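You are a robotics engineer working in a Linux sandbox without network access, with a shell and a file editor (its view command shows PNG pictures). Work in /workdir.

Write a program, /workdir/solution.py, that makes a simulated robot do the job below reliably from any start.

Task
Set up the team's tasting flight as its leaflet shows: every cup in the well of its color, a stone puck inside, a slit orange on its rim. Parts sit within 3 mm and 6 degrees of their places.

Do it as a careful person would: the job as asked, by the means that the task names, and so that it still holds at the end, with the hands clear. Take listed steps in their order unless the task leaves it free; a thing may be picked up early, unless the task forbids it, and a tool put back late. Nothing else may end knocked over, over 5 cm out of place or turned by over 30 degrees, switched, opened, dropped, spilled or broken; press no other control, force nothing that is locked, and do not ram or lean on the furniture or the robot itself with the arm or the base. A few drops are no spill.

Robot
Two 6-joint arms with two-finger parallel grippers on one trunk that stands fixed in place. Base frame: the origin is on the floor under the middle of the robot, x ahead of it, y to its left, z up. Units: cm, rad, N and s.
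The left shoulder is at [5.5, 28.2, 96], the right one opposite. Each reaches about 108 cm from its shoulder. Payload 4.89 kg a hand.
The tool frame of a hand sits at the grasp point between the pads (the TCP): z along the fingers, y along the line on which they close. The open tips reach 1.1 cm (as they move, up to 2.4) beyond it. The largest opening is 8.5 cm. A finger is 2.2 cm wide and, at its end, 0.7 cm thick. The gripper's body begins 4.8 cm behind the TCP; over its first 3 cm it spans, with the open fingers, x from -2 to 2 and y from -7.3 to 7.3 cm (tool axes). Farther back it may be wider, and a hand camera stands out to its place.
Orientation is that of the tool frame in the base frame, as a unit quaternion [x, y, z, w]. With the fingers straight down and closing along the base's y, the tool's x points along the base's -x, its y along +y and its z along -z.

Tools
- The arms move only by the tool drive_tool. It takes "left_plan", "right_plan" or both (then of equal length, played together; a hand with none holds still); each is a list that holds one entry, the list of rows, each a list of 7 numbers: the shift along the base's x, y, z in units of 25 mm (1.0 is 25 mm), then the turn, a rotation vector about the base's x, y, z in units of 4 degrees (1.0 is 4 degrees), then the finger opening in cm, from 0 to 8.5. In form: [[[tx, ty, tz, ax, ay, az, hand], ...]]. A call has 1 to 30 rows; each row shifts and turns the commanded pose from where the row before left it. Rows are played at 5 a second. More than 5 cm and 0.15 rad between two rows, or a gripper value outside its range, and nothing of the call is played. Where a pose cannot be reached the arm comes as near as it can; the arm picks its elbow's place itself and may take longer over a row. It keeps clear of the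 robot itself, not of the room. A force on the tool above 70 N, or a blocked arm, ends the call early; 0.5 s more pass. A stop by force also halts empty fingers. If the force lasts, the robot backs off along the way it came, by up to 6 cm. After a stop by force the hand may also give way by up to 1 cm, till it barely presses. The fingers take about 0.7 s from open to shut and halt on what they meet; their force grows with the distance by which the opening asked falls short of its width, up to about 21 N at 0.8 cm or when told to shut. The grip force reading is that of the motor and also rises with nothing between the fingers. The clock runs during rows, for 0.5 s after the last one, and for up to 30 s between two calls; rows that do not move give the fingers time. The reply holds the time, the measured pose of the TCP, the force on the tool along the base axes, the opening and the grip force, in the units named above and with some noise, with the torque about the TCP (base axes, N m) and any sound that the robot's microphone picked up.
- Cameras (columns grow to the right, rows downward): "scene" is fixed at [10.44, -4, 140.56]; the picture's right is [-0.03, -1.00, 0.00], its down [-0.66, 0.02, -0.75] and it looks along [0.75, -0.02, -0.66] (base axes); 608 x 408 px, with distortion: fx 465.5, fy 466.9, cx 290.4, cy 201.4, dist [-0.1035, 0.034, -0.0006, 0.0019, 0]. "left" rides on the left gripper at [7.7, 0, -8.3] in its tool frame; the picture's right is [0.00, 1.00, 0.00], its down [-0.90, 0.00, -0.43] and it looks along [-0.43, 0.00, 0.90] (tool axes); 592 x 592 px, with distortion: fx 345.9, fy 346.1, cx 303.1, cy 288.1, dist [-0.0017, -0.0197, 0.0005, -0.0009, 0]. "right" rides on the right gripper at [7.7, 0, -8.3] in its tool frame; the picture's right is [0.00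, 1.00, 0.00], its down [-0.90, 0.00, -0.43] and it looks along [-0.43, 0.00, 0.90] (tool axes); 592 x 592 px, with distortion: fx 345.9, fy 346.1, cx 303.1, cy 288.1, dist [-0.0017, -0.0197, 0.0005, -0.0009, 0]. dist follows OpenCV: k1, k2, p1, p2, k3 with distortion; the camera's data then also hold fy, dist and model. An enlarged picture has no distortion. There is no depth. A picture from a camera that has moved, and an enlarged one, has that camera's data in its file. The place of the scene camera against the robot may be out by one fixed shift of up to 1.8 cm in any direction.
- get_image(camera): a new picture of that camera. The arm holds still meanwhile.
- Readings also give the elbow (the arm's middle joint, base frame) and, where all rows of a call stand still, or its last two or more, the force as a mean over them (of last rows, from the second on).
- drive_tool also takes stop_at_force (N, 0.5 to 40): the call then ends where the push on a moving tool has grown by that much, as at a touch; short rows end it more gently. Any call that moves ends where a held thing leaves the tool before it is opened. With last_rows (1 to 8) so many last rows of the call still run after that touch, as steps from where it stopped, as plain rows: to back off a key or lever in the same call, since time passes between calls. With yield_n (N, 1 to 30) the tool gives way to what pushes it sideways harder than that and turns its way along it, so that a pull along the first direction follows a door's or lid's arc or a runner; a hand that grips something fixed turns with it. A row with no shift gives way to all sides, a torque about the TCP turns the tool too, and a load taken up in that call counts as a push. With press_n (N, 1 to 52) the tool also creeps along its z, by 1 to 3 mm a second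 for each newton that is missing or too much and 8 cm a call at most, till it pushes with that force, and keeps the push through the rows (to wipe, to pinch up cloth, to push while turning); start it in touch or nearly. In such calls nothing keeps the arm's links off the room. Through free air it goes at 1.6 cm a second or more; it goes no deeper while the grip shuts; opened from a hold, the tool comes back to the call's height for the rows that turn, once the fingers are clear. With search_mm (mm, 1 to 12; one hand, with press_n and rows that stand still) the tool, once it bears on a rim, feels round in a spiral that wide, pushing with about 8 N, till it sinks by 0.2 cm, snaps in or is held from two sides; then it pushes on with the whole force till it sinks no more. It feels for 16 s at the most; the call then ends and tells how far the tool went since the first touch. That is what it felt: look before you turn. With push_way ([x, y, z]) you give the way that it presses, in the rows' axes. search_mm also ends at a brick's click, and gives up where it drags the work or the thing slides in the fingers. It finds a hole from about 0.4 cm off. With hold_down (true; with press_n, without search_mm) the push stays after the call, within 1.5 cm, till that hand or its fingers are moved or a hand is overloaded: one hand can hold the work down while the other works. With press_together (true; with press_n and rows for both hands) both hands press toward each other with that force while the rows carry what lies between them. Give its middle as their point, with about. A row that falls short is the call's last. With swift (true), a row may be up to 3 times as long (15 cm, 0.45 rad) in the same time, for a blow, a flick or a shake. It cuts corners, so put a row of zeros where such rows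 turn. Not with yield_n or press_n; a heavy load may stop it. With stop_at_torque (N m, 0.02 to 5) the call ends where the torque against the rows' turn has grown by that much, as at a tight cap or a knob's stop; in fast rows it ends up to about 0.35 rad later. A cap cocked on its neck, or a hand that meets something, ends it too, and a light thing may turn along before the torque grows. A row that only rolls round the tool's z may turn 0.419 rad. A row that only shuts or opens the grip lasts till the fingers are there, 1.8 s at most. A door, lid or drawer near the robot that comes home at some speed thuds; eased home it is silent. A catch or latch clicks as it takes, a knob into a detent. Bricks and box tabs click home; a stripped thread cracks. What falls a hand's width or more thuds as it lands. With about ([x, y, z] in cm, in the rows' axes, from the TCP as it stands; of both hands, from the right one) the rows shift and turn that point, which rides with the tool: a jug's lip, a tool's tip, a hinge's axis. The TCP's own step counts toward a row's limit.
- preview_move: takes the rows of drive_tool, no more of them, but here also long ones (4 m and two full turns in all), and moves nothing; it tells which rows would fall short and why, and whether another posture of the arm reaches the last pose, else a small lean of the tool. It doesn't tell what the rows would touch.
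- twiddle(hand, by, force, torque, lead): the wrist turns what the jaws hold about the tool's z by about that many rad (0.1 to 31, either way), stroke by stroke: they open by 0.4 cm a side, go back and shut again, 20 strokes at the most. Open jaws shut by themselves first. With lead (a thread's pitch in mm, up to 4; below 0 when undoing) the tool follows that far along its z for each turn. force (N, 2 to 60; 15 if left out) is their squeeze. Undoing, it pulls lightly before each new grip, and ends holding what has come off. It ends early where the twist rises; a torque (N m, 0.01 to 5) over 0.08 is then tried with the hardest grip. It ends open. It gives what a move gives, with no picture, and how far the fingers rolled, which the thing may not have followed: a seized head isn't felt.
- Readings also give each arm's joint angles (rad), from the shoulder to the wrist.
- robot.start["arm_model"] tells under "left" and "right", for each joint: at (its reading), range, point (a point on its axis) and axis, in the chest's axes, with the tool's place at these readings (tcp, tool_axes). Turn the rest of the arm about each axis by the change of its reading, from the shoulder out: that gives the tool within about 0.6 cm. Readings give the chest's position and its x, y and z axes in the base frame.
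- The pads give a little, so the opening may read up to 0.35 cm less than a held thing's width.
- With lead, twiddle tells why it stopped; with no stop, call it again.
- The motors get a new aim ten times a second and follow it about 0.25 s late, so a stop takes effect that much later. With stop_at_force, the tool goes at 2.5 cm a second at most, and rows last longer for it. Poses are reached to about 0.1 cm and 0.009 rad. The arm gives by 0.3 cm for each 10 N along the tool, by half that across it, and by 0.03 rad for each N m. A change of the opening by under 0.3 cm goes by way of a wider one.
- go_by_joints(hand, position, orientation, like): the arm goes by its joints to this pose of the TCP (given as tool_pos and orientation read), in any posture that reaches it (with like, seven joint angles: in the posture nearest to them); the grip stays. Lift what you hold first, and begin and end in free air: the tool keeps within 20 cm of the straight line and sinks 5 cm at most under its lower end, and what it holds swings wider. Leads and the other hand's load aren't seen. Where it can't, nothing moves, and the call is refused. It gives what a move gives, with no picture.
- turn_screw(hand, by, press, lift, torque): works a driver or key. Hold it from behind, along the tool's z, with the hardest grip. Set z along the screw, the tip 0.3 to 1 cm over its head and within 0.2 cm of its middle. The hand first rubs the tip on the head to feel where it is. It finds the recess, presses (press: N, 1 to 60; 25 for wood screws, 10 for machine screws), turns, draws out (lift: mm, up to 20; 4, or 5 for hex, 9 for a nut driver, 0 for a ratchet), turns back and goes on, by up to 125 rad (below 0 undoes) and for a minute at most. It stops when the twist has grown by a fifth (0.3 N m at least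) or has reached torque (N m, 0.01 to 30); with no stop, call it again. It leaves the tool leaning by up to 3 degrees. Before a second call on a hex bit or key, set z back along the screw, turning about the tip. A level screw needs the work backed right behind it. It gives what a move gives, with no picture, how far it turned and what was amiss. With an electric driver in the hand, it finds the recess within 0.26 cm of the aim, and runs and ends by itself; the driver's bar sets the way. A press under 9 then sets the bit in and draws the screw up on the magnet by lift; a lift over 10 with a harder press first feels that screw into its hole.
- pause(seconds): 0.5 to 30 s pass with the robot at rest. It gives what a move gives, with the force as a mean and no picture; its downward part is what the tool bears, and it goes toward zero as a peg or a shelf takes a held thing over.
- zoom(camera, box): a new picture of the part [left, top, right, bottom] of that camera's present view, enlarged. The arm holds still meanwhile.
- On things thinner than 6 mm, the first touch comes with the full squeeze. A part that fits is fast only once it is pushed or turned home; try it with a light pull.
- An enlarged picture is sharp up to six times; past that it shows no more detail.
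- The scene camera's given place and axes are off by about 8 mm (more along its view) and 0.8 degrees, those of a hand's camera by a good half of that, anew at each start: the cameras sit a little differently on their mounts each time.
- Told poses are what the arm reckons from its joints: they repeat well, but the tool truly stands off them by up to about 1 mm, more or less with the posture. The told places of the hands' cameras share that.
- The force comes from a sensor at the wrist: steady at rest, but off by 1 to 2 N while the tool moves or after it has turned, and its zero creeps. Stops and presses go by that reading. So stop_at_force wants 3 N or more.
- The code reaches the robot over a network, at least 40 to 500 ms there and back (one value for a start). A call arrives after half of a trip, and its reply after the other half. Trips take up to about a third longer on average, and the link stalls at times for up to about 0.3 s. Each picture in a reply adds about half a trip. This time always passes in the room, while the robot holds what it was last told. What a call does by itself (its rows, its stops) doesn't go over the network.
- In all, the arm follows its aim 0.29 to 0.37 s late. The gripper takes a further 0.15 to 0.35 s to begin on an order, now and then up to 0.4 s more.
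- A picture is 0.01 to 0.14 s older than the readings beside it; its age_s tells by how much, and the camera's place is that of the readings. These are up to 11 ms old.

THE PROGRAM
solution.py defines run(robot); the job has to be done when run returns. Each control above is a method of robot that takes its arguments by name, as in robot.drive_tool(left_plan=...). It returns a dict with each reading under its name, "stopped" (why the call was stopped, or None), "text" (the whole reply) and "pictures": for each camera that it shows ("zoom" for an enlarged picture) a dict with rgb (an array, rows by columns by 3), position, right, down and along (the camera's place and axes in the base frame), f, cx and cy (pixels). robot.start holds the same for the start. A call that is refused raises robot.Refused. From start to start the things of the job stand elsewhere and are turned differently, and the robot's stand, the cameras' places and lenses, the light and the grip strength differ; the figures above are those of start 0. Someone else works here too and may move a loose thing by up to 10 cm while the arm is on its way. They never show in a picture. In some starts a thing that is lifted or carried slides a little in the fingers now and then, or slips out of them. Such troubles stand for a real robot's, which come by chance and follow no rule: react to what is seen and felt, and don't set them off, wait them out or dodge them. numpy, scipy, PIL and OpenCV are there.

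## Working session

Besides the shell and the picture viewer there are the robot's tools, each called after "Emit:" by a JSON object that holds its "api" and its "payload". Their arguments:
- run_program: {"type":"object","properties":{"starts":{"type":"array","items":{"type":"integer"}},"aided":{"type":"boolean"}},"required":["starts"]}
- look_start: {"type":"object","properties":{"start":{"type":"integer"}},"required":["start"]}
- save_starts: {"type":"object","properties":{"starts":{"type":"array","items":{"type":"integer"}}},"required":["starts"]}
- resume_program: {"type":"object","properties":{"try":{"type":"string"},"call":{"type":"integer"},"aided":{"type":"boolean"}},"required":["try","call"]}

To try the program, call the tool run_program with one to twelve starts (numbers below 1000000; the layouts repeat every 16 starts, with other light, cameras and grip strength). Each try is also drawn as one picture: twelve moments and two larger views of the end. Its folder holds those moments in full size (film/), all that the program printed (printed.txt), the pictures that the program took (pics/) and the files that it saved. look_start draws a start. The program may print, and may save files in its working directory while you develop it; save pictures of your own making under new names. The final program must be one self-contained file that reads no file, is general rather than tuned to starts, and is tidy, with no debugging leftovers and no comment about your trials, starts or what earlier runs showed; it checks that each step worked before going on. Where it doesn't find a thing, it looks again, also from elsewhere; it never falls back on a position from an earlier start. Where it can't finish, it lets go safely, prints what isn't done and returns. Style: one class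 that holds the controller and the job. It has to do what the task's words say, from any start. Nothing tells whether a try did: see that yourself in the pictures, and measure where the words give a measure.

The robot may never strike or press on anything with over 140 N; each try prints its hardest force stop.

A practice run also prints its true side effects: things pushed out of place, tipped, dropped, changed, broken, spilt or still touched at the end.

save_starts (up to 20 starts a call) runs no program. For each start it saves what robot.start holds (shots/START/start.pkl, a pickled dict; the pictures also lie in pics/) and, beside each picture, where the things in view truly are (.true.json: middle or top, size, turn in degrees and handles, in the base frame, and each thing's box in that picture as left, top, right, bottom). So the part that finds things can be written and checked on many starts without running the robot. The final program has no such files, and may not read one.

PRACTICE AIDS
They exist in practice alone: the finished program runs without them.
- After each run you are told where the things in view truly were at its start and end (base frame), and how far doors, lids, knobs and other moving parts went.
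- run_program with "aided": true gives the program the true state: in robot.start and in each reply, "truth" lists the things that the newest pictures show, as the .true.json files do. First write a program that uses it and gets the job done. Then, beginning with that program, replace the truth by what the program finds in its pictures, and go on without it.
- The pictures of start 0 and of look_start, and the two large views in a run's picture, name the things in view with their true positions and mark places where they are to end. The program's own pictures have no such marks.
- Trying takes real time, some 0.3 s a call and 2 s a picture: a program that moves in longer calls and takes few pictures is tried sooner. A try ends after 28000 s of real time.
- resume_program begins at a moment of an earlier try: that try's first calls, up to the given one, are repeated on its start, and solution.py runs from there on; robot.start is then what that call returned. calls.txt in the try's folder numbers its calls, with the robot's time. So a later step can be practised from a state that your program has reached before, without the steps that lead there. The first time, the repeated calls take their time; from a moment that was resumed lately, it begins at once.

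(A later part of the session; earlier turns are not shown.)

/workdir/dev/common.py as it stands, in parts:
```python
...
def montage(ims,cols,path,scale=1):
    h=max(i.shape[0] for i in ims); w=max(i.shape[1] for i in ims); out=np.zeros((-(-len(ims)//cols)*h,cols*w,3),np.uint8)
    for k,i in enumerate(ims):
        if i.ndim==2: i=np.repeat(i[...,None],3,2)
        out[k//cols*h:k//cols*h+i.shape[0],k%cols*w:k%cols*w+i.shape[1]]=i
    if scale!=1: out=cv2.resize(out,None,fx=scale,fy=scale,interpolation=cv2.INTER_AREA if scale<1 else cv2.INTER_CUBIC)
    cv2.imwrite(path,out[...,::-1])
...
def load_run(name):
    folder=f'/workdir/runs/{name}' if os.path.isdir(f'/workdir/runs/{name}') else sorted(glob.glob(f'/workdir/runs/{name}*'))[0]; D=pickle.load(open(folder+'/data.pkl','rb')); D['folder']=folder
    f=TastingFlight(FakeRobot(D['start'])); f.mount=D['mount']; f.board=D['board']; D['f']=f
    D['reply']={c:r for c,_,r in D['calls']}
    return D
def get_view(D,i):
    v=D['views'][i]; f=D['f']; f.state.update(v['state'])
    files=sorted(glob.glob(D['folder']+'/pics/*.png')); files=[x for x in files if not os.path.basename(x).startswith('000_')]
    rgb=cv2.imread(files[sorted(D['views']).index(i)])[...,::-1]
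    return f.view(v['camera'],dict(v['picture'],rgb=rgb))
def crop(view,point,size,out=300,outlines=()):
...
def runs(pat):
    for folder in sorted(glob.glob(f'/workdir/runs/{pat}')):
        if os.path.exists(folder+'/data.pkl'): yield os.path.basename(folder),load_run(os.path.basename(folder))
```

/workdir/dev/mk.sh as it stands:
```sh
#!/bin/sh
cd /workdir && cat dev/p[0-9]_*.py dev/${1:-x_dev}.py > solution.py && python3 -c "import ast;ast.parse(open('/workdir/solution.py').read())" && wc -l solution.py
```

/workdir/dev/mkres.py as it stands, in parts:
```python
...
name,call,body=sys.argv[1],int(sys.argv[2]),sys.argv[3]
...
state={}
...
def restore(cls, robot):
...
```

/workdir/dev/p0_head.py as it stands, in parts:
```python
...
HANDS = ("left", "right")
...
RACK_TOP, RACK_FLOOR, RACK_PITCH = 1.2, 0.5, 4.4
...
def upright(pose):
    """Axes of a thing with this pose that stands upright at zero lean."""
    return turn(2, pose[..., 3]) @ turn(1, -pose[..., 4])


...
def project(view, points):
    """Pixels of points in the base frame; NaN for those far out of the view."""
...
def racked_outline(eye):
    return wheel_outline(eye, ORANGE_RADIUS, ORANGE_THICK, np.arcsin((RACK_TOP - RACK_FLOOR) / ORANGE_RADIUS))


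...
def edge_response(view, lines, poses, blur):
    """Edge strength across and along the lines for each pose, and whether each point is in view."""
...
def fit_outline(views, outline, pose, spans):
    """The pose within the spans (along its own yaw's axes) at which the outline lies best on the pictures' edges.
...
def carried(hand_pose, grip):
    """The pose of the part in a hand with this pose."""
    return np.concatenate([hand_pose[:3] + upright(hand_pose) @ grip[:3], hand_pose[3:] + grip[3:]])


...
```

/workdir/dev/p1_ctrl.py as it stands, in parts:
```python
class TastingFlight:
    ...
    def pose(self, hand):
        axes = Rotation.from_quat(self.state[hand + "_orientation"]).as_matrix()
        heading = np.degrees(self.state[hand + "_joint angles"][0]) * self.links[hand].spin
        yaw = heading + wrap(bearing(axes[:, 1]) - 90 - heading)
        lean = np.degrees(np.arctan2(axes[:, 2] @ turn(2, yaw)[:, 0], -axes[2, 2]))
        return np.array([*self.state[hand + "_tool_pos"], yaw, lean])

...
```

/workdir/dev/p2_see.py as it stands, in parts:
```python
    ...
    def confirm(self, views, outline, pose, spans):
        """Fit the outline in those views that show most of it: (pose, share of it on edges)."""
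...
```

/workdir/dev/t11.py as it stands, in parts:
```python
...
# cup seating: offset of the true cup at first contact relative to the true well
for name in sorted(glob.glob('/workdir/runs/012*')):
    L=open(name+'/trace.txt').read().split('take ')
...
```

```bash
cd /workdir && grep -h "slots\|rack" runs/017_start*/trace.txt | grep -v racked; echo; grep -n -B14 -A3 "TROUBLE the puck" runs/017_start2/trace.txt | cut -c1-170 | head -90
```

```text
  rack 0.94
  slots 0.28 0.58 0.59 0.59 0.58 0.56
  rack 0.93
  slots 0.27 0.58 0.58 0.56 0.57 0.56
  rack 0.98
  slots 0.27 0.24 0.28 0.32 0.29 0.29
  rack 0.95
  slots 0.19 0.47 0.46 0.46 0.45 0.47
  rack 0.95
  slots 0.19 0.45 0.46 0.44 0.45 0.47
  rack 0.94
  slots 0.20 0.46 0.45 0.45 0.45 0.48
  rack 0.94
  slots 0.21 0.47 0.47 0.45 0.44 0.47
  rack 0.97
  slots 0.19 0.18 0.19 0.23 0.25 0.21
  rack 0.94
  slots 0.00 0.09 0.11 0.14 0.23 0.19
  rack 0.93
  slots -0.00 0.11 0.13 0.17 0.23 0.18
  rack 0.94
  slots -0.00 0.11 0.12 0.16 0.20 0.18
  rack 0.94
  slots 0.00 0.11 0.13 0.17 0.20 0.17
  rack 0.95
  slots 0.00 0.10 0.12 0.15 0.21 0.18
  rack 0.94
  slots 0.00 0.11 0.12 0.18 0.21 0.18
  rack 0.94
  slots 0.00 0.09 0.11 0.13 0.23 0.17
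  rack 0.93
  slots -0.00 0.09 0.11 0.16 0.21 0.17
  rack 0.94
  slots 0.00 0.09 0.11 0.11 0.01 0.16
  rack 0.94
  slots 0.00 0.10 0.12 0.12 0.01 0.16
  rack 0.94
  slots 0.00 0.11 0.13 0.12 0.00 0.16
  rack 0.95
  slots 0.00 0.11 0.12 0.13 0.01 0.16
  rack 0.88
  slots 0.07 0.15 0.12 0.13 0.17 0.29
  rack 0.90
  slots 0.07 0.16 0.13 0.15 0.17 0.26
  rack 0.90
  slots 0.02 0.07 0.05 0.07 0.06 0.19
  rack 0.90
  slots 0.07 0.13 0.12 0.13 0.10 0.12
  rack 0.91
  slots 0.09 0.12 0.12 0.14 0.13 0.21
  rack 0.91
  slots 0.10 0.16 0.14 0.15 0.12 0.13

105-  fit 173 rim [ 64.9   -8.22  74.9  330.     0.  ] d[-0.01  0.01  0.    0.    0.  ] 0.74/0.57
106-  fingers 4.2: gap 4.25 grip 0.0 F[-0.2 -0.2  0.3]
107-  fit 176 rim [ 64.87  -8.2   74.9  330.     0.  ] d[-0.05  0.01  0.    0.    0.  ] 0.92/1.00
108-  fit 176 puck [ 64.98  -8.3   76.3  330.     0.  ] d[ 0.14 -0.03  0.    0.    0.  ] 0.84/1.00
109-  puck lies flat [-0.11  0.09  0.  ]
110-take puck call 176 t366 right lean -0 cost 0.0 [ 56.2  -12.35  74.    20.     0.  ] -> [ 76.67 -20.03  80.25  10.     0.  ]
111-  fit 178 puck [ 56.18 -12.38  74.    20.     0.  ] d[-0.02 -0.02  0.    0.    0.  ] 1.00/1.00
112-  fit 181 puck [ 56.21 -12.41  74.    20.     0.  ] d[ 0.02 -0.04  0.    0.    0.  ] 1.00/1.00
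113-  fingers 1.8: gap 2.96 grip 27.8 F[-0.4 -0.1  0.4]
114-  fit 185 rim [ 76.66 -20.04  74.9   10.     0.  ] d[-0.01 -0.    0.    0.    0.  ] 1.00/1.00
115-  fit 188 rim [ 76.69 -20.09  74.9   10.     0.  ] d[ 0.02 -0.05  0.    0.    0.  ] 0.68/0.61
116-  fingers 4.2: gap 4.25 grip 0.0 F[-0.3  0.1  0. ]
117-  fit 191 rim [ 76.68 -20.02  74.9   10.     0.  ] d[0.02 0.01 0.   0.   0.  ] 0.92/1.00
118-  puck lies None [0. 0. 0.]
119:  TROUBLE the puck is not in its cup
120-survey call 193 t394
121-  spot 3.38
122-  well 0 0.84 0.92
--
189-  fit 284 puck [ 75.83 -20.62  76.3    0.     0.  ] d[-0.89 -0.59  0.    0.    0.  ] 0.53/1.00
190-  puck lies edgewise [ 0.34 -0.05  0.  ]
191-  call 288 STOP the force on the tool changed by as much as was asked; the c [ 76.55 -20.05  81.64  93.89   0.16] F[0.1 0.3 1. ] gap 0.0
192-  touch -0.05
193-  fit 291 rim [ 76.79 -20.06  74.9    0.     0.  ] d[ 0.07 -0.03  0.    0.    0.  ] 1.00/1.00
194-  fit 291 puck [ 75.88 -20.81  76.3    0.     0.  ] d[-0.91 -0.75  0.    0.    0.  ] 0.49/1.00
195-  puck lies edgewise [ 0.35 -0.13  0.  ]
196-  call 295 STOP the force on the tool changed by as much as was asked; the c [ 76.64 -20.01  81.62  94.46   0.  ] F[ 0.  -0.4  1.9] gap 0.0
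197-  touch -0.07
198-  fit 298 rim [ 76.76 -20.07  74.9    0.     0.  ] d[-0.03 -0.01  0.    0.    0.  ] 1.00/1.00
199-  fit 298 puck [ 75.78 -21.04  76.3    0.     0.  ] d[-0.98 -0.97  0.    0.    0.  ] 0.46/1.00
200-  puck lies edgewise [ 0.39 -0.07  0.  ]
201-  call 302 STOP the force on the tool changed by as much as was asked; the c [ 76.55 -20.07  81.63  93.81   0.  ] F[-0.2  0.2  1. ] gap 0.0
202-  touch -0.06
203:  TROUBLE the puck does not come to the middle of its cup
204-survey call 308 t624
205-  spot 2.62
206-  well 0 0.83 0.91
--
259-  fit 379 puck [ 75.9  -19.99  76.3    0.     0.  ] d[-0.86  0.06  0.    0.    0.  ] 0.50/1.00
260-  puck lies edgewise [ 0.58 -0.02  0.  ]
261-  call 383 STOP the force on the tool changed by as much as was asked; the c [ 76.4  -20.05  81.63  92.43   0.  ] F[0.2 0.  0.9] gap 0.0
262-  touch -0.06
263-  fit 386 rim [ 76.75 -20.02  74.9    0.     0.  ] d[-0.    0.04  0.    0.    0.  ] 1.00/1.00
264-  fit 386 puck [ 76.34 -20.82  76.3    0.     0.  ] d[-0.41 -0.8   0.    0.    0.  ] 0.37/1.00
265-  puck lies edgewise [ 0.61 -0.04  0.  ]
266-  call 390 STOP the force on the tool changed by as much as was asked; the c [ 76.38 -20.05  81.64  91.94   0.  ] F[0.2 0.  1.1] gap 0.0
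267-  touch -0.05
268-  fit 393 rim [ 76.74 -20.05  74.9    0.     0.  ] d[-0.01 -0.03  0.    0.    0.  ] 1.00/1.00
269-  fit 393 puck [ 77.34 -19.91  76.3    0.     0.  ] d[0.6  0.14 0.   0.   0.  ] 0.52/1.00
270-  puck lies askew [0. 0. 0.]
271-  call 397 STOP the force on the tool changed by as much as was asked; the c [ 76.8  -20.1   80.27  89.84  -0.  ] F[-0.2 -0.3  1.2] gap 0.0
272-  touch -0.02
273:  TROUBLE the puck does not come to the middle of its cup
274-survey call 403 t818
275-  spot 2.72
276-  well 0 0.83 0.91
```

```bash
cd /workdir && grep -n -B32 -A3 "TROUBLE the cup did not" runs/017_start14/trace.txt | cut -c1-190; grep -n -B2 "TROUBLE the cup is not" runs/017_start1[24]/trace.txt | cut -c1-190
```

```text
15-  slots 0.19 0.47 0.46 0.46 0.45 0.47
16-survey done call 27 board [ 77.88  -7.03 -44.98] c c c c c p p p p p o o o o o
17-take cup call 27 t52 right lean -30 cost 1.5 [100.59 -11.94  74.   220.     0.  ] -> [ 77.88  -7.03  74.9  230.     0.  ]
18-  fit 29 cup [100.59 -11.88  74.   220.     0.  ] d[-0.04 -0.04  0.    0.    0.  ] 0.96/1.00
19-  fit 32 cup [100.58 -11.87  74.   220.     0.  ] d[ 0.   -0.02  0.    0.    0.  ] 0.98/1.00
20-  fingers 4.0: gap 5.12 grip 24.7 F[0.2 0.2 1.2]
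21-  fit 36 cup [  73.27  -12.71   82.94 -129.97    0.14] d[-0.03 -0.    1.06  0.   -0.09] 0.97/0.76
22-  fit 36 well [77.93 -7.06 74.    0.    0.  ] d[ 0.05 -0.03  0.    0.    0.  ] 0.95/1.00
23-  call 39 STOP the force on the tool changed by as much as was asked; the c [  78.06   -7.05   79.92 -129.89  -30.07] F[-0.4  0.3 -0.4] gap 5.12
24-  left 0.58
25-  push [-3.5  1.6  4.1]
26-  fit 42 cup [  78.1    -7.15   75.84 -129.93   -0.14] d[-0.02  0.    1.06  0.    0.  ] 0.97/0.76
27-  call 43 STOP the force on the tool changed by as much as was asked; the c [  78.06   -7.12   79.99 -129.89  -30.07] F[-0.2  0.2  0.1] gap 5.12
28-  left 0.65
29-  push [-3.   1.9  4.8]
30-  fit 46 cup [  78.14   -7.24   75.9  -129.93   -0.26] d[-0.04  0.    1.07  0.   -0.12] 0.96/0.75
31-  call 47 STOP the force on the tool changed by as much as was asked; the c [  78.15   -7.25   80.14 -129.89  -30.07] F[-1.6  0.9 -0.1] gap 5.12
32-  left 0.80
33-  push [-1.7  0.6  3.8]
34-  fit 50 cup [  78.15   -7.27   76.01 -129.93   -0.26] d[-0.03  0.    1.06  0.   -0.12] 0.96/0.75
35-  call 51 STOP the force on the tool changed by as much as was asked; the c [  78.01   -7.17   79.95 -129.89  -30.07] F[-0.5  0.7  0.5] gap 5.12
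36-  left 0.61
37-  push [-3.4  1.7  4.8]
38-  fit 54 cup [  78.08   -7.26   75.84 -129.93   -0.14] d[-0.02 -0.    1.06  0.    0.  ] 0.96/0.76
39-  call 55 STOP the force on the tool changed by as much as was asked; the c [  77.98   -7.11   79.91 -129.93  -30.13] F[-1.   0.7  0.5] gap 5.12
40-  left 0.57
41-  push [-4.3  2.2  4.9]
42-  fit 58 cup [  78.06   -7.23   75.8  -129.94   -0.65] d[-0.02 -0.    1.06  0.   -0.03] 0.96/0.76
43-  call 59 STOP the force on the tool changed by as much as was asked; the c [  77.91   -7.17   79.84 -129.9   -30.55] F[-0.9  2.5 -0.8] gap 5.12
44-  left 0.50
45-  push [-3.   2.1  1.8]
46-  fit 62 cup [  77.96   -7.19   75.82 -129.95   -1.62] d[-0.03 -0.    1.06  0.   -0.09] 0.96/0.76
47:  TROUBLE the cup did not go into its well
48-  fit 66 cup [  69.4   -23.19   82.89 -139.65   -0.22] d[-0.01  0.    1.06  0.    0.16] 0.97/0.76
49-  call 68 STOP the force on the tool changed by as much as was asked; the c [  75.14  -18.3    78.41 -140.15  -30.1 ] F[-0.1  0.5  1.4] gap 5.12
50-  fingers 6.9: gap 6.96 grip 0.0 F[-0.3  0.   0.4]
runs/017_start12/trace.txt-38-  fit 59 cup [84.46  5.41 74.   30.    0.  ] d[-0.04 -0.02  0.    0.    0.  ] 0.97/1.00
runs/017_start12/trace.txt-39-  fit 62 cup [84.36  5.19 74.   30.    0.  ] d[-0.2  -0.14  0.    0.    0.  ] 0.09/1.00
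runs/017_start12/trace.txt:40:  TROUBLE the cup is not where it should be
--
runs/017_start14/trace.txt-69-  fit 85 cup [92.09 -3.19 74.   40.    0.  ] d[ 0.01 -0.01  0.    0.    0.  ] 0.93/1.00
runs/017_start14/trace.txt-70-  fit 88 cup [92.65 -3.17 74.   40.    0.  ] d[ 0.44 -0.34  0.    0.    0.  ] 0.17/1.00
runs/017_start14/trace.txt:71:  TROUBLE the cup is not where it should be
--
runs/017_start14/trace.txt-172-  fit 236 rim [77.93 -7.05 74.9  10.    0.  ] d[-0.02  0.01  0.    0.    0.  ] 1.00/1.00
runs/017_start14/trace.txt-173-  fit 239 rim [77.88 -7.08 74.9  10.    0.  ] d[-0.04 -0.02  0.    0.    0.  ] 0.57/0.58
runs/017_start14/trace.txt:174:  TROUBLE the cup is not where it should be
```

```bash
cd /workdir/dev && cat > t30.py <<'E'
from common import *
D=load_run('017_start14'); f=D['f']
for c,ctl,r in D['calls']:
    if 33<=c<=64 and ctl=='drive_tool':
        f.state.update(r); print(c,f.pose('right'),np.array(r['right_force']),np.array(r['right_ft_torque']),'STOP' if r['stopped'] else '')
for c in (29,36,42,50,62,66):
    print(c,[(t['name'][:8],t['centre'],t.get('yaw'),t.get('tilt')) for t in D['truth'][c] if 'green' in t['name'] or 'board' in t['name']])
ims=[get_view(D,c).rgb for c in (36,42,62)]
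montage(ims,3,'/tmp/m.png')
E
python3 t30.py
```

```text
33 [ 100.69  -11.91   78.44 -140.03  -29.99] [0.2 0.2 1.2] [-0.02  0.08  0.05] 
34 [ 100.7   -11.91   87.17 -140.03  -29.99] [ 0.9  0.1 -1. ] [0.01 0.1  0.02] 
35 [  73.3   -12.68   87.32 -129.97  -29.75] [ 1.3  0.5 -1.2] [-0.02  0.12  0.06] 
37 [  77.96   -7.     87.28 -129.93  -30.13] [ 0.2  0.2 -1.2] [ 0.   -0.01  0.01] 
38 [  77.97   -7.02   87.28 -129.93  -30.13] [ 0.4  0.4 -0.7] [-0.04  0.03  0.01] 
39 [  78.06   -7.05   79.92 -129.89  -30.07] [-0.4  0.3 -0.4] [0.01 0.03 0.01] STOP
40 [  78.06   -7.07   79.92 -129.73  -30.24] [-3.1  2.   3.4] [-0.03  0.02 -0.01] 
41 [  78.12   -7.13   80.22 -129.93  -30.13] [ 0.1  0.1 -1.2] [ 0.03 -0.01  0.01] 
43 [  78.06   -7.12   79.99 -129.89  -30.07] [-0.2  0.2  0.1] [0.   0.11 0.03] STOP
44 [  78.04   -7.16   79.99 -129.9   -30.17] [-2.6  2.3  4.1] [-0.01  0.1   0.01] 
45 [  78.15   -7.23   80.27 -129.93  -30.13] [-0.1 -0.6 -0.4] [0.07 0.01 0.01] 
47 [  78.15   -7.25   80.14 -129.89  -30.07] [-1.6  0.9 -0.1] [ 0.02 -0.06 -0.04] STOP
48 [  78.15   -7.23   80.12 -129.93  -30.13] [-1.3  1.   3.1] [-0.04  0.03  0.  ] 
49 [  78.16   -7.26   80.39 -129.93  -30.13] [ 0.2 -0.2 -0.5] [0.03 0.03 0.03] 
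51 [  78.01   -7.17   79.95 -129.89  -30.07] [-0.5  0.7  0.5] [-0.05  0.05  0.  ] STOP
52 [  78.02   -7.17   79.94 -129.89  -30.07] [-3.   2.1  4.1] [-0.03  0.04 -0.03] 
53 [  78.1    -7.24   80.22 -129.93  -30.13] [0.  0.  0.1] [-0.02  0.03  0.  ] 
55 [  77.98   -7.11   79.91 -129.93  -30.13] [-1.   0.7  0.5] [-0.06 -0.04 -0.04] STOP
56 [  77.98   -7.15   79.92 -129.94  -30.61] [-3.9  2.6  4.2] [-0.03  0.01 -0.06] 
57 [  78.05   -7.24   80.18 -129.94  -30.61] [-0.4 -0.1 -0.9] [ 0.03 -0.07 -0.02] 
59 [  77.91   -7.17   79.84 -129.9   -30.55] [-0.9  2.5 -0.8] [ 0.01  0.06 -0.02] STOP
60 [  77.91   -7.18   79.68 -129.92  -31.14] [-2.6  2.5  1.1] [-0.03  0.1  -0.03] 
61 [  77.9    -7.26   80.2  -129.95  -31.52] [-0.3  0.1 -0.3] [-0.03 -0.02 -0.01] 
63 [  77.91   -7.25   80.22 -129.97  -31.62] [ 0.1  0.2 -0.3] [-0.04  0.03 -0.01] 
64 [  77.99   -7.29   87.25 -129.97  -31.62] [ 0.4  0.5 -0.7] [-0.05  0.05 -0.01] 
29 [('green ta', [100.5, -11.9, 76.8], -60.0, 0), ('hockey s', [81.2, -6.2, 74.9], -45.0, 0)]
36 [('green ta', [73.2, -12.7, 85.7], -50.0, 0), ('hockey s', [81.2, -6.2, 74.9], -45.0, 0)]
42 [('green ta', [78.0, -7.2, 78.6], -50.0, 0), ('hockey s', [81.2, -6.2, 74.9], -45.0, 0)]
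50 [('green ta', [78.0, -7.3, 78.8], -50.0, 0), ('hockey s', [81.2, -6.2, 74.9], -45.0, 0)]
62 [('green ta', [77.8, -7.3, 78.6], -50.0, 2), ('hockey s', [81.3, -6.2, 74.9], -45.0, 0)]
66 [('green ta', [69.3, -23.2, 85.7], -59.0, 0), ('hockey s', [81.3, -6.2, 74.9], -45.0, 0)]
```

View /tmp/m.png

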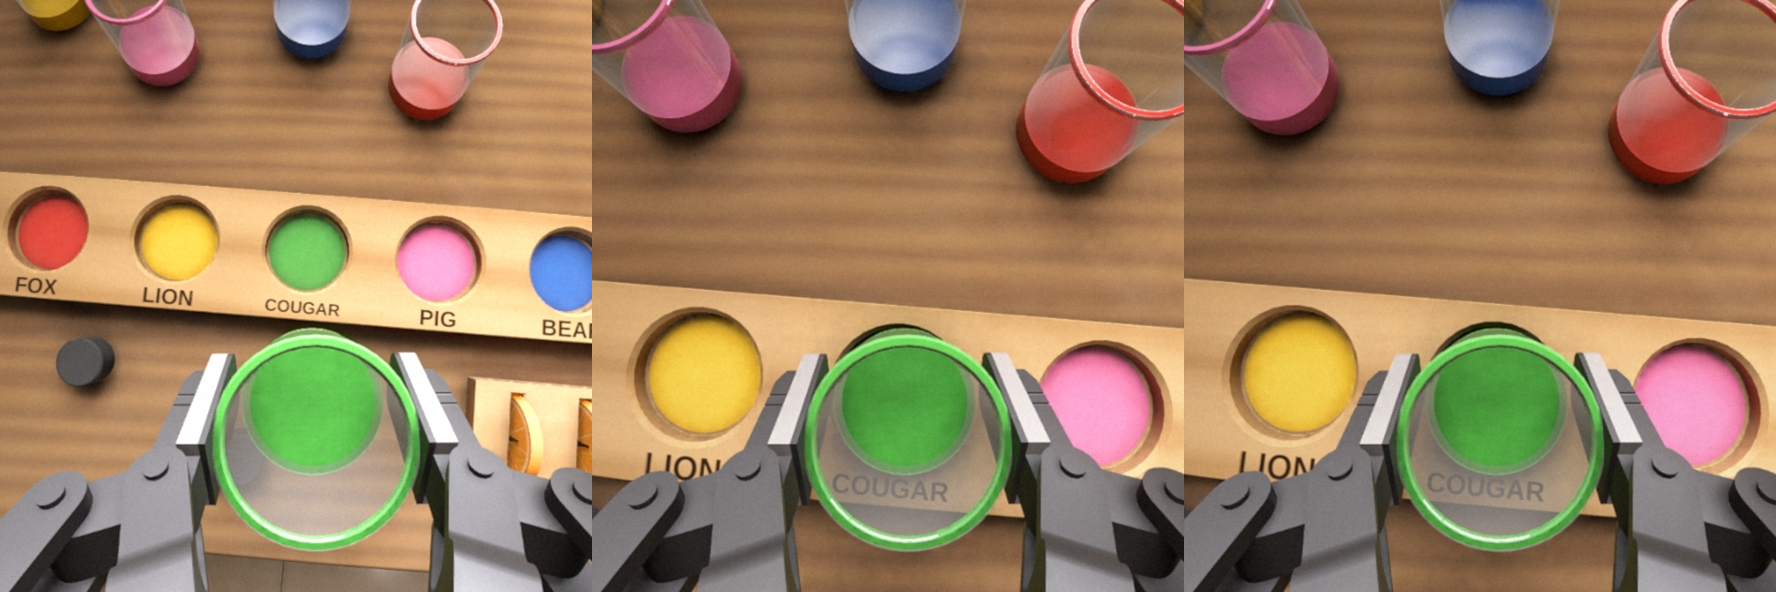

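```bash
cd /workdir && ls runs/017_start14/ && sed -n 36,46p runs/017_start14/calls.txt | cut -c1-300; python3 - <<'E'
import sys; sys.path.insert(0,'dev')
from common import *
D=load_run('017_start14')
for c,ctl,r in D['calls']:
    if c in (39,40): print(r['text'])
E
```

```text
calls.txt
data.pkl
film
film.png
pics
printed.txt
solution.py
trace.txt
36 71.5 s get_image
37 73.6 s drive_tool
38 74.8 s drive_tool
39 80.3 s drive_tool
40 81.7 s drive_tool
41 82.9 s drive_tool
42 83.1 s get_image
43 85.3 s drive_tool
44 86.7 s drive_tool
45 87.9 s drive_tool
46 88.0 s get_image
time_s: 80.3
left_tool_pos: [46.01, 47.97, 112.02]
left_orientation: [-0.216, 0.976, 0.002, 0.001]
left_force: [-0.2, -0.2, 0.6]
left_ft_torque: [-0.01, -0.07, -0.02]
left_finger_gap: 8.52
left_grasp_force: 0.0
left_joint angles: [-0.483, -0.264, 0.0, 1.857, 1.595, 1.574, -0.049]
left_elbow: [-3.48, 36.18, 137.0]
right_tool_pos: [78.06, -7.05, 79.92]
right_orientation: [0.875, 0.409, 0.235, -0.11]
right_force: [-0.4, 0.3, -0.4]
right_ft_torque: [0.01, 0.03, 0.01]
right_finger_gap: 5.12
right_grasp_force: 24.9
right_joint angles: [0.185, 0.827, 0.0, 1.538, 2.786, 1.248, 2.522]
right_elbow: [36.6, -35.6, 124.79]
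right joints allow a turn about the tool's z of: [0.524, -5.585]
chest position: [0.01, -0.01, 96.01]
chest axes: [[1.0, 0.0, 0.0], [0.0, 1.0, 0.0], [0.0, 0.0, 1.0]]
stopped in row 24 (right hand): the force on the tool changed by as much as was asked; the commanded pose now lies on the row's line, as far along as the tool got
time_s: 81.7
left_tool_pos: [45.99, 47.99, 112.02]
left_orientation: [-0.216, 0.976, 0.002, 0.001]
left_force: [0.0, -0.1, 0.5]
left_mean force: [-0.09, -0.1, 0.45]
left_ft_torque: [-0.03, -0.02, -0.02]
left_finger_gap: 8.52
left_grasp_force: 0.2
left_joint angles: [-0.483, -0.264, 0.0, 1.857, 1.595, 1.574, -0.049]
left_elbow: [-3.48, 36.18, 137.0]
right_tool_pos: [78.06, -7.07, 79.92]
right_orientation: [0.874, 0.41, 0.236, -0.111]
right_force: [-3.1, 2.0, 3.4]
right_mean force: [-2.67, 1.49, 3.21]
right_ft_torque: [-0.03, 0.02, -0.01]
right_finger_gap: 5.12
right_grasp_force: 25.0
right_joint angles: [0.183, 0.827, 0.0, 1.539, 2.787, 1.244, 2.52]
right_elbow: [36.6, -35.6, 124.79]
right joints allow a turn about the tool's z of: [0.524, -5.585]
chest position: [0.0, -0.01, 96.01]
chest axes: [[1.0, 0.0, 0.0002], [0.0, 1.0, 0.0], [-0.0002, 0.0, 1.0]]
```

```bash
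cd /workdir/dev && cat > b_err.py <<'E'

def run(robot):
    f = restore(Traced, robot)
    hand = "right"; f.opening[hand] = 4.0
    cmd = np.zeros(3); p0 = np.array(f.state[hand + "_tool_pos"]); q0 = np.array(f.state[hand + "_joint angles"])
    def go(d, n=1, rest=1, **k):
        nonlocal cmd
        rows = [[*(np.array(d) / n / 2.5), 0, 0, 0, 4.0]] * n + [[0] * 6 + [4.0]] * rest
        r = f.call("drive_tool", right_plan=[rows], **k)
        cmd = cmd + d
        print(np.array(d, float), "err", np.array(r[hand + "_tool_pos"]) - p0 - cmd, f.pose(hand)[3:], (np.array(r[hand + "_joint angles"]) - q0) * 1000)
    go([0, 0, 0], 1, 3)
    for _ in range(3): go([0, 0, -1.0], 2)
    go([0, 0, -1.0], 10, stop_at_force=4)
    go([0, 0, 0], 1, 10)
    for d in ([-0.05, 0, 0], [-0.05, 0, 0], [-0.05, 0, 0], [-0.05, 0, 0], [0, 0, -0.5], [0.05, 0, 0], [0.05, 0, 0], [0.05, 0, 0], [0.05, 0, 0], [0, 0, -0.5],
              [0, 0.05, 0], [0, 0.05, 0], [0, 0.05, 0], [0, 0.05, 0], [0, 0, -0.5], [0, 0, 0.3], [0, 0, 0.3], [0, 0, 1], [0, 0, -0.3], [0, 0, -0.3], [0, 0, -0.3]):
        go(d)
E
python3 mkres.py 017_start14 38 b_err
```

```text
1526 solution.py
```

Emit:
{"api": "resume_program", "payload": {"try": "017_start14", "call": 38, "aided": true}}

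```text
start 14: the program ran to its end; ended at 112 s after 27 calls; force stops 0; side effects: tf cup2 is still touched; picture: runs/018_start14/film.png
truly, at the start (base frame, cm): red tasting cup middle [92.0, -3.2, 76.8], turned -45.0 degrees; chilling stone puck middle [48.4, 2.9, 74.8], turned 135.0 degrees; orange half-wheel middle [80.0, -24.5, 75.9], turned 45.0 degrees; yellow tasting cup middle [76.4, 19.5, 76.8], turned 133.0 degrees; chilling stone puck middle [48.0, 15.5, 74.8], turned 160.0 degrees; orange half-wheel middle [83.1, -27.6, 75.9], turned 45.0 degrees; green tasting cup middle [100.5, -11.9, 76.8], turned -60.0 degrees; chilling stone puck middle [66.3, -14.2, 74.8], turned -37.0 degrees; orange half-wheel middle [86.2, -30.8, 75.9], turned 45.0 degrees; pink tasting cup middle [79.5, 10.8, 76.8], turned -57.0 degrees; chilling stone puck middle [40.9, 9.4, 74.8], turned 71.0 degrees; orange half-wheel middle [89.3, -33.9, 75.9], turned 45.0 degrees; blue tasting cup middle [88.9, 5.5, 76.8], turned -29.0 degrees; chilling stone puck middle [62.4, -3.2, 74.8], turned -172.0 degrees; orange half-wheel middle [92.3, -37.0, 75.9], turned 45.0 degrees
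truly, at the end (base frame, cm): red tasting cup middle [92.0, -3.2, 76.8], turned -45.0 degrees; chilling stone puck middle [48.4, 2.9, 74.8], turned 135.0 degrees; orange half-wheel middle [80.0, -24.5, 75.9], turned 45.0 degrees; yellow tasting cup middle [76.4, 19.5, 76.8], turned 133.0 degrees; chilling stone puck middle [48.0, 15.5, 74.8], turned 160.0 degrees; orange half-wheel middle [83.1, -27.6, 75.9], turned 45.0 degrees; green tasting cup middle [77.9, -6.9, 80.9], turned -50.0 degrees; chilling stone puck middle [66.3, -14.2, 74.8], turned -37.0 degrees; orange half-wheel middle [86.2, -30.8, 75.9], turned 45.0 degrees; pink tasting cup middle [79.5, 10.8, 76.8], turned -57.0 degrees; chilling stone puck middle [40.9, 9.4, 74.8], turned 71.0 degrees; orange half-wheel middle [89.3, -33.9, 75.9], turned 45.0 degrees; blue tasting cup middle [88.9, 5.5, 76.8], turned -29.0 degrees; chilling stone puck middle [62.4, -3.2, 74.8], turned -172.0 degrees; orange half-wheel middle [92.3, -37.0, 75.9], turned 45.0 degrees; hockey stick serving board middle [81.2, -6.2, 74.9], turned -45.0 degrees
[0. 0. 0.] err [0. 0. 0.] [-129.93  -30.13] [0. 0. 0. 0. 0. 0. 0.]
[ 0.  0. -1.] err [0.   0.03 0.  ] [-129.93  -30.13] [ 0. 16.  0.  3. 17.  0.  0.]
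[ 0.  0. -1.] err [ 0.05 -0.02 -0.01] [-129.93  -30.13] [ 0. 32.  0.  7. 36.  0.  0.]
[ 0.  0. -1.] err [ 0.06 -0.01  0.04] [-129.93  -30.13] [ 0. 46.  0. 10. 54.  0.  0.]
[ 0.  0. -1.] err [0.08 0.03 0.03] [-129.93  -30.13] [ 0. 63.  0. 10. 73.  0.  0.]
[0. 0. 0.] err [0.09 0.03 0.04] [-129.93  -30.13] [ 0. 63.  0. 10. 73.  0.  0.]
[-0.05  0.    0.  ] err [ 0.06 -0.03  0.03] [-129.93  -30.13] [ 0. 61.  0. 14. 73.  0.  0.]
[-0.05  0.    0.  ] err [0.04 0.05 0.  ] [-129.93  -30.13] [ 2. 61.  0. 16. 75.  0.  2.]
[-0.05  0.    0.  ] err [0.09 0.05 0.  ] [-129.93  -30.13] [ 2. 61.  0. 16. 75.  0.  2.]
[-0.05  0.    0.  ] err [ 0.07 -0.03  0.02] [-129.93  -30.13] [ 0. 60.  0. 19. 76.  0.  0.]
[ 0.   0.  -0.5] err [ 0.09 -0.01  0.06] [-129.93  -30.13] [ 0. 67.  0. 19. 85.  0.  0.]
[0.05 0.   0.  ] err [ 0.05 -0.01  0.04] [-129.93  -30.13] [ 0. 67.  0. 19. 85.  0.  0.]
[0.05 0.   0.  ] err [0.07 0.04 0.02] [-129.93  -30.13] [ 2. 68.  0. 16. 83.  0.  2.]
[0.05 0.   0.  ] err [ 0.1  -0.03  0.01] [-129.93  -30.13] [ 0. 70.  0. 14. 83.  0.  0.]
[0.05 0.   0.  ] err [ 0.04 -0.02  0.02] [-129.93  -30.13] [ 0. 70.  0. 14. 83.  0.  0.]
[ 0.   0.  -0.5] err [ 0.03 -0.02  0.05] [-129.93  -30.13] [ 0. 77.  0. 16. 90.  0.  0.]
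[0.   0.05 0.  ] err [0.12 0.01 0.03] [-129.93  -30.13] [ 0. 79.  0. 12. 90.  0.  0.]
[0.   0.05 0.  ] err [ 0.05  0.04 -0.01] [-129.93  -30.13] [ 2. 79.  0. 12. 90.  0.  2.]
[0.   0.05 0.  ] err [ 0.06 -0.01 -0.01] [-129.93  -30.13] [ 2. 79.  0. 12. 90.  0.  2.]
[0.   0.05 0.  ] err [ 0.06 -0.06 -0.01] [-129.93  -30.13] [ 2. 79.  0. 12. 90.  0.  2.]
[ 0.   0.  -0.5] err [0.07 0.01 0.  ] [-129.93  -30.13] [ 3. 88.  0. 12. 99.  0.  3.]
[0.  0.  0.3] err [ 0.07  0.   -0.  ] [-129.93  -30.13] [ 3. 84.  0. 12. 94.  0.  3.]
[0.  0.  0.3] err [0.09 0.   0.02] [-129.93  -30.13] [ 3. 79.  0. 10. 89.  0.  3.]
[0. 0. 1.] err [0.1  0.04 0.02] [-129.93  -30.13] [ 3. 63.  0.  9. 71.  0.  3.]
[ 0.   0.  -0.3] err [ 0.07  0.02 -0.03] [-129.93  -30.13] [ 3. 68.  0.  9. 76.  0.  3.]
[ 0.   0.  -0.3] err [0.07 0.02 0.05] [-129.93  -30.13] [ 3. 72.  0. 10. 80.  0.  3.]
[ 0.   0.  -0.3] err [0.07 0.01 0.02] [-129.93  -30.13] [ 3. 77.  0. 10. 87.  0.  3.]
```

```bash
cd /workdir/dev && cat > t31.py <<'E'
from common import *
D=load_run('017_start2'); f=D['f']
ims=[]
ids=[c for c in sorted(D['views']) if c==191 or 250<c<310 or 370<c<400]
for c in ids:
    v=get_view(D,c)
    if v.camera=='scene': continue
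    tr=[t for t in D['truth'].get(c,[]) if 'puck' in t['name'] and abs(t['centre'][0]-76.7)<2 and abs(t['centre'][1]+20)<2]
    print(c,[(t['centre'],t['yaw'],t['tilt']) for t in tr])
    im=crop(v,np.array([76.7,-20.05,78]),9,250); cv2.putText(im,str(c),(3,18),0,.6,(255,255,0),2); ims.append(im)
montage(ims,6,'/tmp/m.png')
E
python3 t31.py; sed -n 120,190p ../runs/017_start2/trace.txt | grep -v "fit\|STOP" | cut -c1-150
```

```text
191 [([77.7, -20.0, 77.8], 93.0, 90)]
254 [([77.7, -20.0, 77.8], 93.0, 90)]
256 [([77.7, -20.0, 77.8], 93.0, 90)]
263 [([76.4, -20.0, 77.8], 93.0, 90)]
270 [([76.4, -20.0, 77.8], 94.0, 90)]
277 [([76.4, -20.0, 77.8], 94.0, 90)]
284 [([76.4, -20.0, 77.8], 94.0, 90)]
291 [([76.4, -19.9, 77.8], 94.0, 90)]
298 [([76.4, -20.0, 77.8], 94.0, 90)]
305 [([76.4, -20.0, 77.8], 94.0, 90)]
372 [([76.4, -20.0, 77.8], 92.0, 90)]
379 [([76.2, -20.0, 77.8], 93.0, 90)]
386 [([76.1, -20.0, 77.8], 92.0, 90)]
393 [([77.4, -20.0, 77.8], 118.0, 137)]
survey call 193 t394
  spot 3.38
  well 0 0.84 0.92
  well 1 0.83 0.93
  well 2 0.80 0.91
  well 3 0.68 0.88
  well 4 0.79 0.93
  inspect 0 [-0.06 -0.01  0.    0.    0.  ] flat [-0.92  0.51  0.   -1.53  0.  ] 0.13
  inspect 1 [ 0.01 -0.07  0.    0.    0.  ] flat [-0.85  0.62  0.    3.34  0.  ] 0.12
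  inspect 2 [ 0.01 -0.06  0.    0.    0.  ] None [ -0.02   0.73   0.   -17.12   0.  ] 0.12
  inspect 3 [-0.01  0.03  0.    0.    0.  ] edgewise [  0.4    0.33   0.   -13.23   0.  ] 0.27
  inspect 4 [-0.05 -0.08  0.    0.    0.  ] flat [ -0.87   0.4    0.   -10.77   0.  ] 0.08
  rack 0.94
  pucks [(0.96, 0.88), (0.41, 0.61), (0.34, 0.59), (0.31, 0.52), (0.23, 0.52), (0.29, 0.51), (0.31, 0.5), (0.27, 0.49), (0.3, 0.49), (0.28, 0.48)]
  slots -0.00 0.11 0.12 0.16 0.20 0.18
  rack 0.94
  pucks [(0.99, 0.88), (0.22, 0.57), (0.32, 0.57), (0.31, 0.56), (0.25, 0.55), (0.27, 0.54), (0.25, 0.53), (0.29, 0.51), (0.28, 0.48), (0.31, 0.48)]
  slots 0.00 0.11 0.13 0.17 0.20 0.17
survey done call 232 board [ 70.8  -14.13 -45.04] c0 p0 c1 p1 c2 c3 p3 c4 p4 p o
take puck call 232 t460 right lean -0 cost 0.1 [ 64.65 -24.36  74.   340.     0.  ] -> [ 70.81 -14.19  80.25 350.     0.  ]
  fingers 1.8: gap 2.96 grip 27.5 F[-0.3 -0.1  0.1]
  fingers 4.2: gap 4.25 grip 0.1 F[-0.1  0.  -0.1]
  puck lies flat [ 0.56 -0.28  0.  ]
  touch -0.02
  puck lies flat [0.03 0.03 0.  ]
  puck lies flat [-1.17 -0.02  0.  ]
  touch 1.34
  puck lies edgewise [ 0.28 -0.03  0.  ]
  touch -0.05
  puck lies edgewise [ 0.27 -0.01  0.  ]
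  touch -0.06
  puck lies edgewise [0.31 0.01 0.  ]
  touch -0.05
  puck lies edgewise [ 0.34 -0.05  0.  ]
```

View /tmp/m.png

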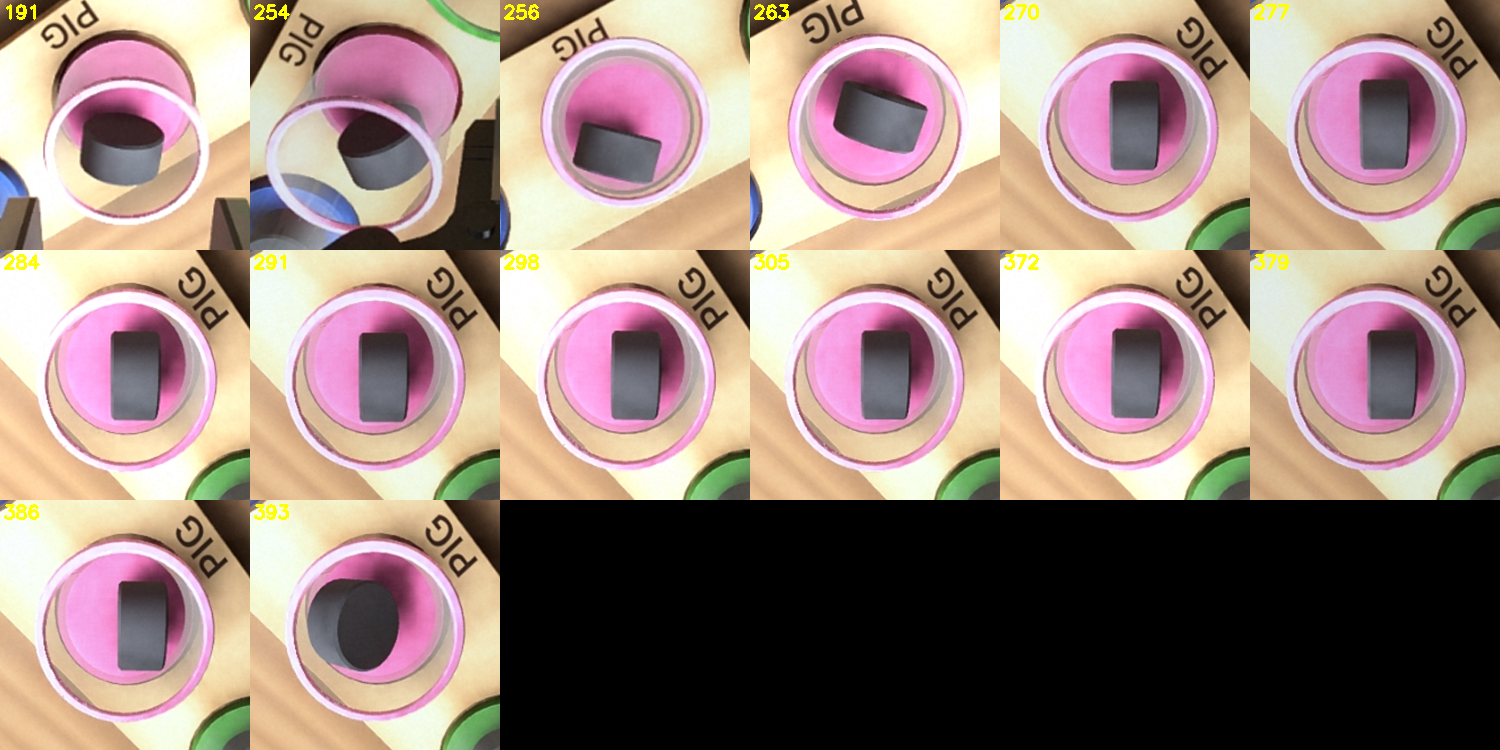

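```bash
cd /workdir/dev && cat > t32.py <<'E'
from common import *
D=load_run('017_start2'); f=D['f']
ims=[]
for c in (173,185,188):
    v=get_view(D,c); p=f.pose(v.camera)
    print(c,p,[(t['centre'],t['yaw'],t['tilt']) for t in D['truth'].get(c,[]) if 'puck' in t['name'] and t['centre'][2]>79])
    ims.append(crop(v,p[:3]-[0,0,2],9,330))
for name in ('017_start2','017_start47'):
    D=load_run(name); f=D['f']
    rack=pickle.loads(D['snap'][sorted(D['snap'])[1]])['rack']
    n=0
    for c in sorted(D['views'])[:12]:
        v=get_view(D,c); u=project(v,rack[:3])
        if (u>60).all() and (u<530).all() and n<3 and c>1: ims.append(crop(v,rack[:3],27,330)); n+=1
montage(ims,3,'/tmp/m.png')
E
python3 t32.py
```

```text
173 [64.94 -8.19 83.05 19.81 -0.07] [([64.9, -8.2, 81.0], 31.0, 0)]
185 [ 81.81 -19.1   84.4   10.1   -0.22] [([81.7, -19.1, 82.4], 72.0, 0)]
188 [ 76.77 -19.97  83.1   10.1    0.09] [([76.7, -20.0, 81.1], 72.0, 0)]
```

View /tmp/m.png

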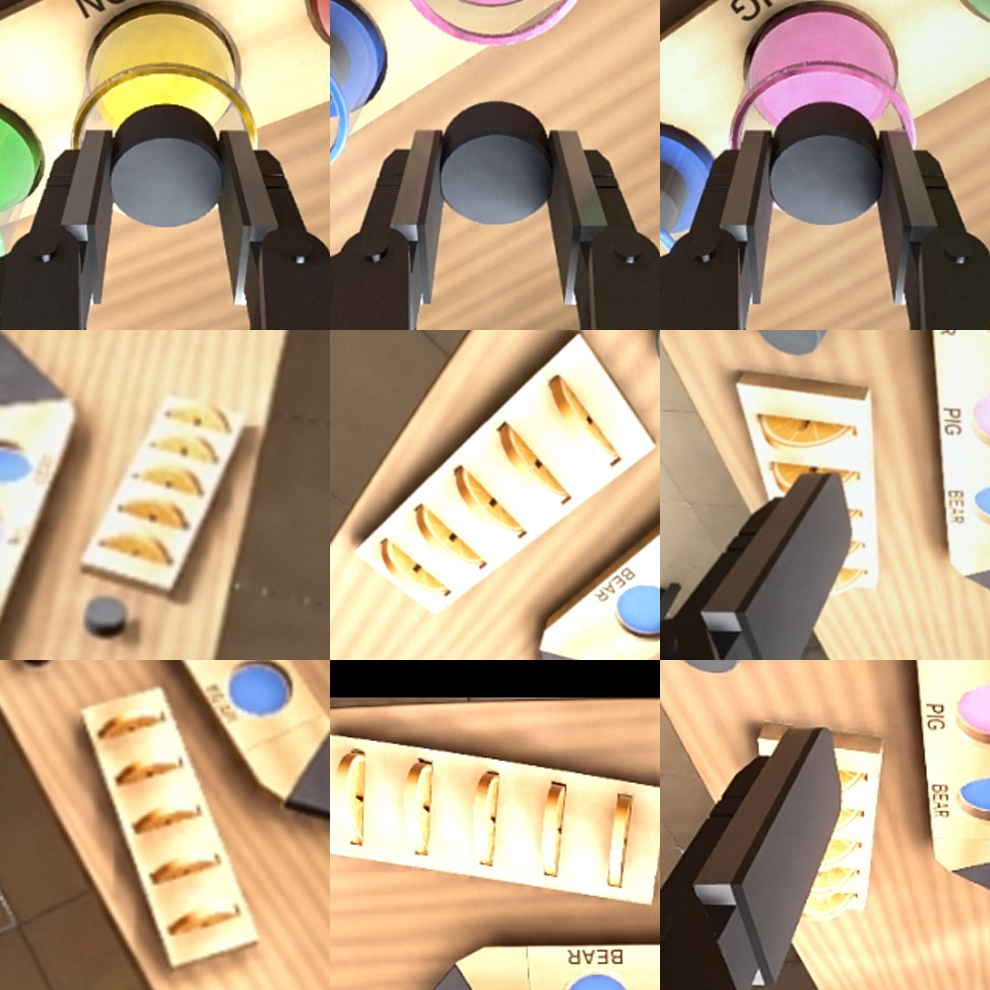

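```bash
cd /workdir/dev && cat > t33.py <<'E'
from common import *
import re
def survey_sets(D):
    txt=open(D['folder']+'/trace.txt').read()
    a=[int(x) for x in re.findall(r'survey call (\d+)',txt)]; b=[int(x) for x in re.findall(r'survey done call (\d+)',txt)]
    for e in b:
        s=max(x for x in a if x<e)
        yield s,e,[c for c in sorted(D['views']) if s<c<=e and D['views'][c]['camera']!='zoom']
if __name__=='__main__':
  for name,D in runs(sys.argv[1]):
    f=D['f']; rack=pickle.loads(D['snap'][sorted(D['snap'])[1]])['rack']; f.rack=rack
    sets=list(survey_sets(D))
    for s,e,ids in (sets[0],sets[-1]):
        views=[get_view(D,c) for c in ids]
        T=[t for c in ids for t in D['truth'].get(c,[]) if 'orange' in t['name']]
        out=[]
        for y in (np.arange(5)-2)*RACK_PITCH:
            pose=carried(rack,np.array([0,y,RACK_FLOOR,0,0]))
            there=any(np.linalg.norm(np.array(t['centre'][:2])-pose[:2])<1 for t in T)
            p,share=f.confirm(views,racked_outline,pose,[0.4,0.3,0,0,0])
            out.append(f"{'O' if there else '-'}{share:.2f}")
        print(name,s,out)
E
python3 t33.py '017*'
```

```text
017_start12 0 ['O0.60', 'O0.55', 'O0.49', 'O0.52', 'O0.64']
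017_start12 311 ['-0.33', '-0.33', '-0.32', '-0.40', '-0.47']
017_start14 0 ['O0.58', 'O0.60', 'O0.62', 'O0.60', 'O0.63']
017_start14 373 ['-0.30', '-0.33', '-0.38', '-0.40', '-0.49']
017_start2 0 ['O0.54', 'O0.61', 'O0.56', 'O0.61', 'O0.58']
017_start2 499 ['O0.61', 'O0.65', 'O0.62', '-0.38', 'O0.67']
017_start47 0 ['O0.45', 'O0.48', 'O0.51', 'O0.52', 'O0.53']
017_start47 269 ['O0.47', 'O0.50', 'O0.60', 'O0.63', '-0.57']
```

```bash
cd /workdir/dev && cat > t34.py <<'E'
from common import *
from multiprocessing import Pool
def job(name):
    D=load_run(name); f=D['f']; rows=[]
    if 'snap' not in D: return rows
    sn=pickle.loads(D['snap'][sorted(D['snap'])[1]]); rack=sn['rack']
    for c in sorted(D['views']):
        if D['views'][c]['camera'] not in HANDS or c<27: continue
        pos=np.array(D['views'][c]['picture']['position'])
        if np.linalg.norm(pos-rack[:3])>40: continue
        v=get_view(D,c); T=D['truth'].get(c,[])
        for y in (np.arange(5)-2)*RACK_PITCH:
            pose=carried(rack,np.array([0,y,RACK_FLOOR,0,0])); eye=(v.position-pose[:3])@upright(pose)
            if edge_response(v,racked_outline(eye),pose[None],1.0)[2].mean()<0.95: continue
            there=any('orange' in t['name'] and np.linalg.norm(np.array(t['centre'])-pose[:3]-[0,0,1.4])<1 for t in T)
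            p,share,seen=fit_outline([v],racked_outline,pose,[0.3,0.2,0,0,0])
            rows.append((there,np.linalg.norm(eye),abs(np.degrees(np.arctan2(eye[1],eye[2]))),share))
    return rows
names=[os.path.basename(x) for x in glob.glob('/workdir/runs/017*')+glob.glob('/workdir/runs/012*') if os.path.exists(x+'/data.pkl')]
R=np.array(sum(Pool(8).map(job,names),[]))
for d0,d1 in ((0,20),(20,28),(28,45)):
  for a0,a1 in ((0,6),(6,15),(15,25),(25,40),(40,70)):
    m=(R[:,1]>=d0)&(R[:,1]<d1)&(R[:,2]>=a0)&(R[:,2]<a1)
    a,b=R[m&(R[:,0]>0),3],R[m&(R[:,0]==0),3]
    print((d0,d1),(a0,a1),'filled',len(a),np.percentile(a,[0,5,50]) if len(a) else '','empty',len(b),np.percentile(b,[50,95,100]) if len(b) else '')
E
nproc; time python3 t34.py
```

```text
2
(0, 20) (0, 6) filled 22 [0.74 0.82 0.88] empty 0 
(0, 20) (6, 15) filled 8 [0.77 0.78 0.81] empty 3 [0.55 0.61 0.62]
(0, 20) (15, 25) filled 0  empty 1 [0.39 0.39 0.39]
(0, 20) (25, 40) filled 7 [0.72 0.74 0.87] empty 3 [0.25 0.25 0.25]
(0, 20) (40, 70) filled 0  empty 1 [0.41 0.41 0.41]
(20, 28) (0, 6) filled 5 [0.86 0.86 0.89] empty 2 [0.8  0.81 0.81]
(20, 28) (6, 15) filled 21 [0.7  0.74 0.83] empty 5 [0.58 0.59 0.59]
(20, 28) (15, 25) filled 29 [0.46 0.64 0.78] empty 9 [0.39 0.46 0.46]
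(20, 28) (25, 40) filled 41 [0.6  0.64 0.79] empty 7 [0.35 0.41 0.42]
(20, 28) (40, 70) filled 8 [0.65 0.65 0.73] empty 0 
(28, 45) (0, 6) filled 6 [0.7  0.71 0.78] empty 0 
(28, 45) (6, 15) filled 17 [0.55 0.58 0.65] empty 4 [0.59 0.61 0.61]
(28, 45) (15, 25) filled 15 [0.48 0.49 0.57] empty 2 [0.49 0.49 0.49]
(28, 45) (25, 40) filled 26 [0.5 0.5 0.6] empty 2 [0.38 0.4  0.4 ]
(28, 45) (40, 70) filled 19 [0.48 0.5  0.61] empty 0 
real	0m7.964s
user	0m12.923s
sys	0m1.334s
```

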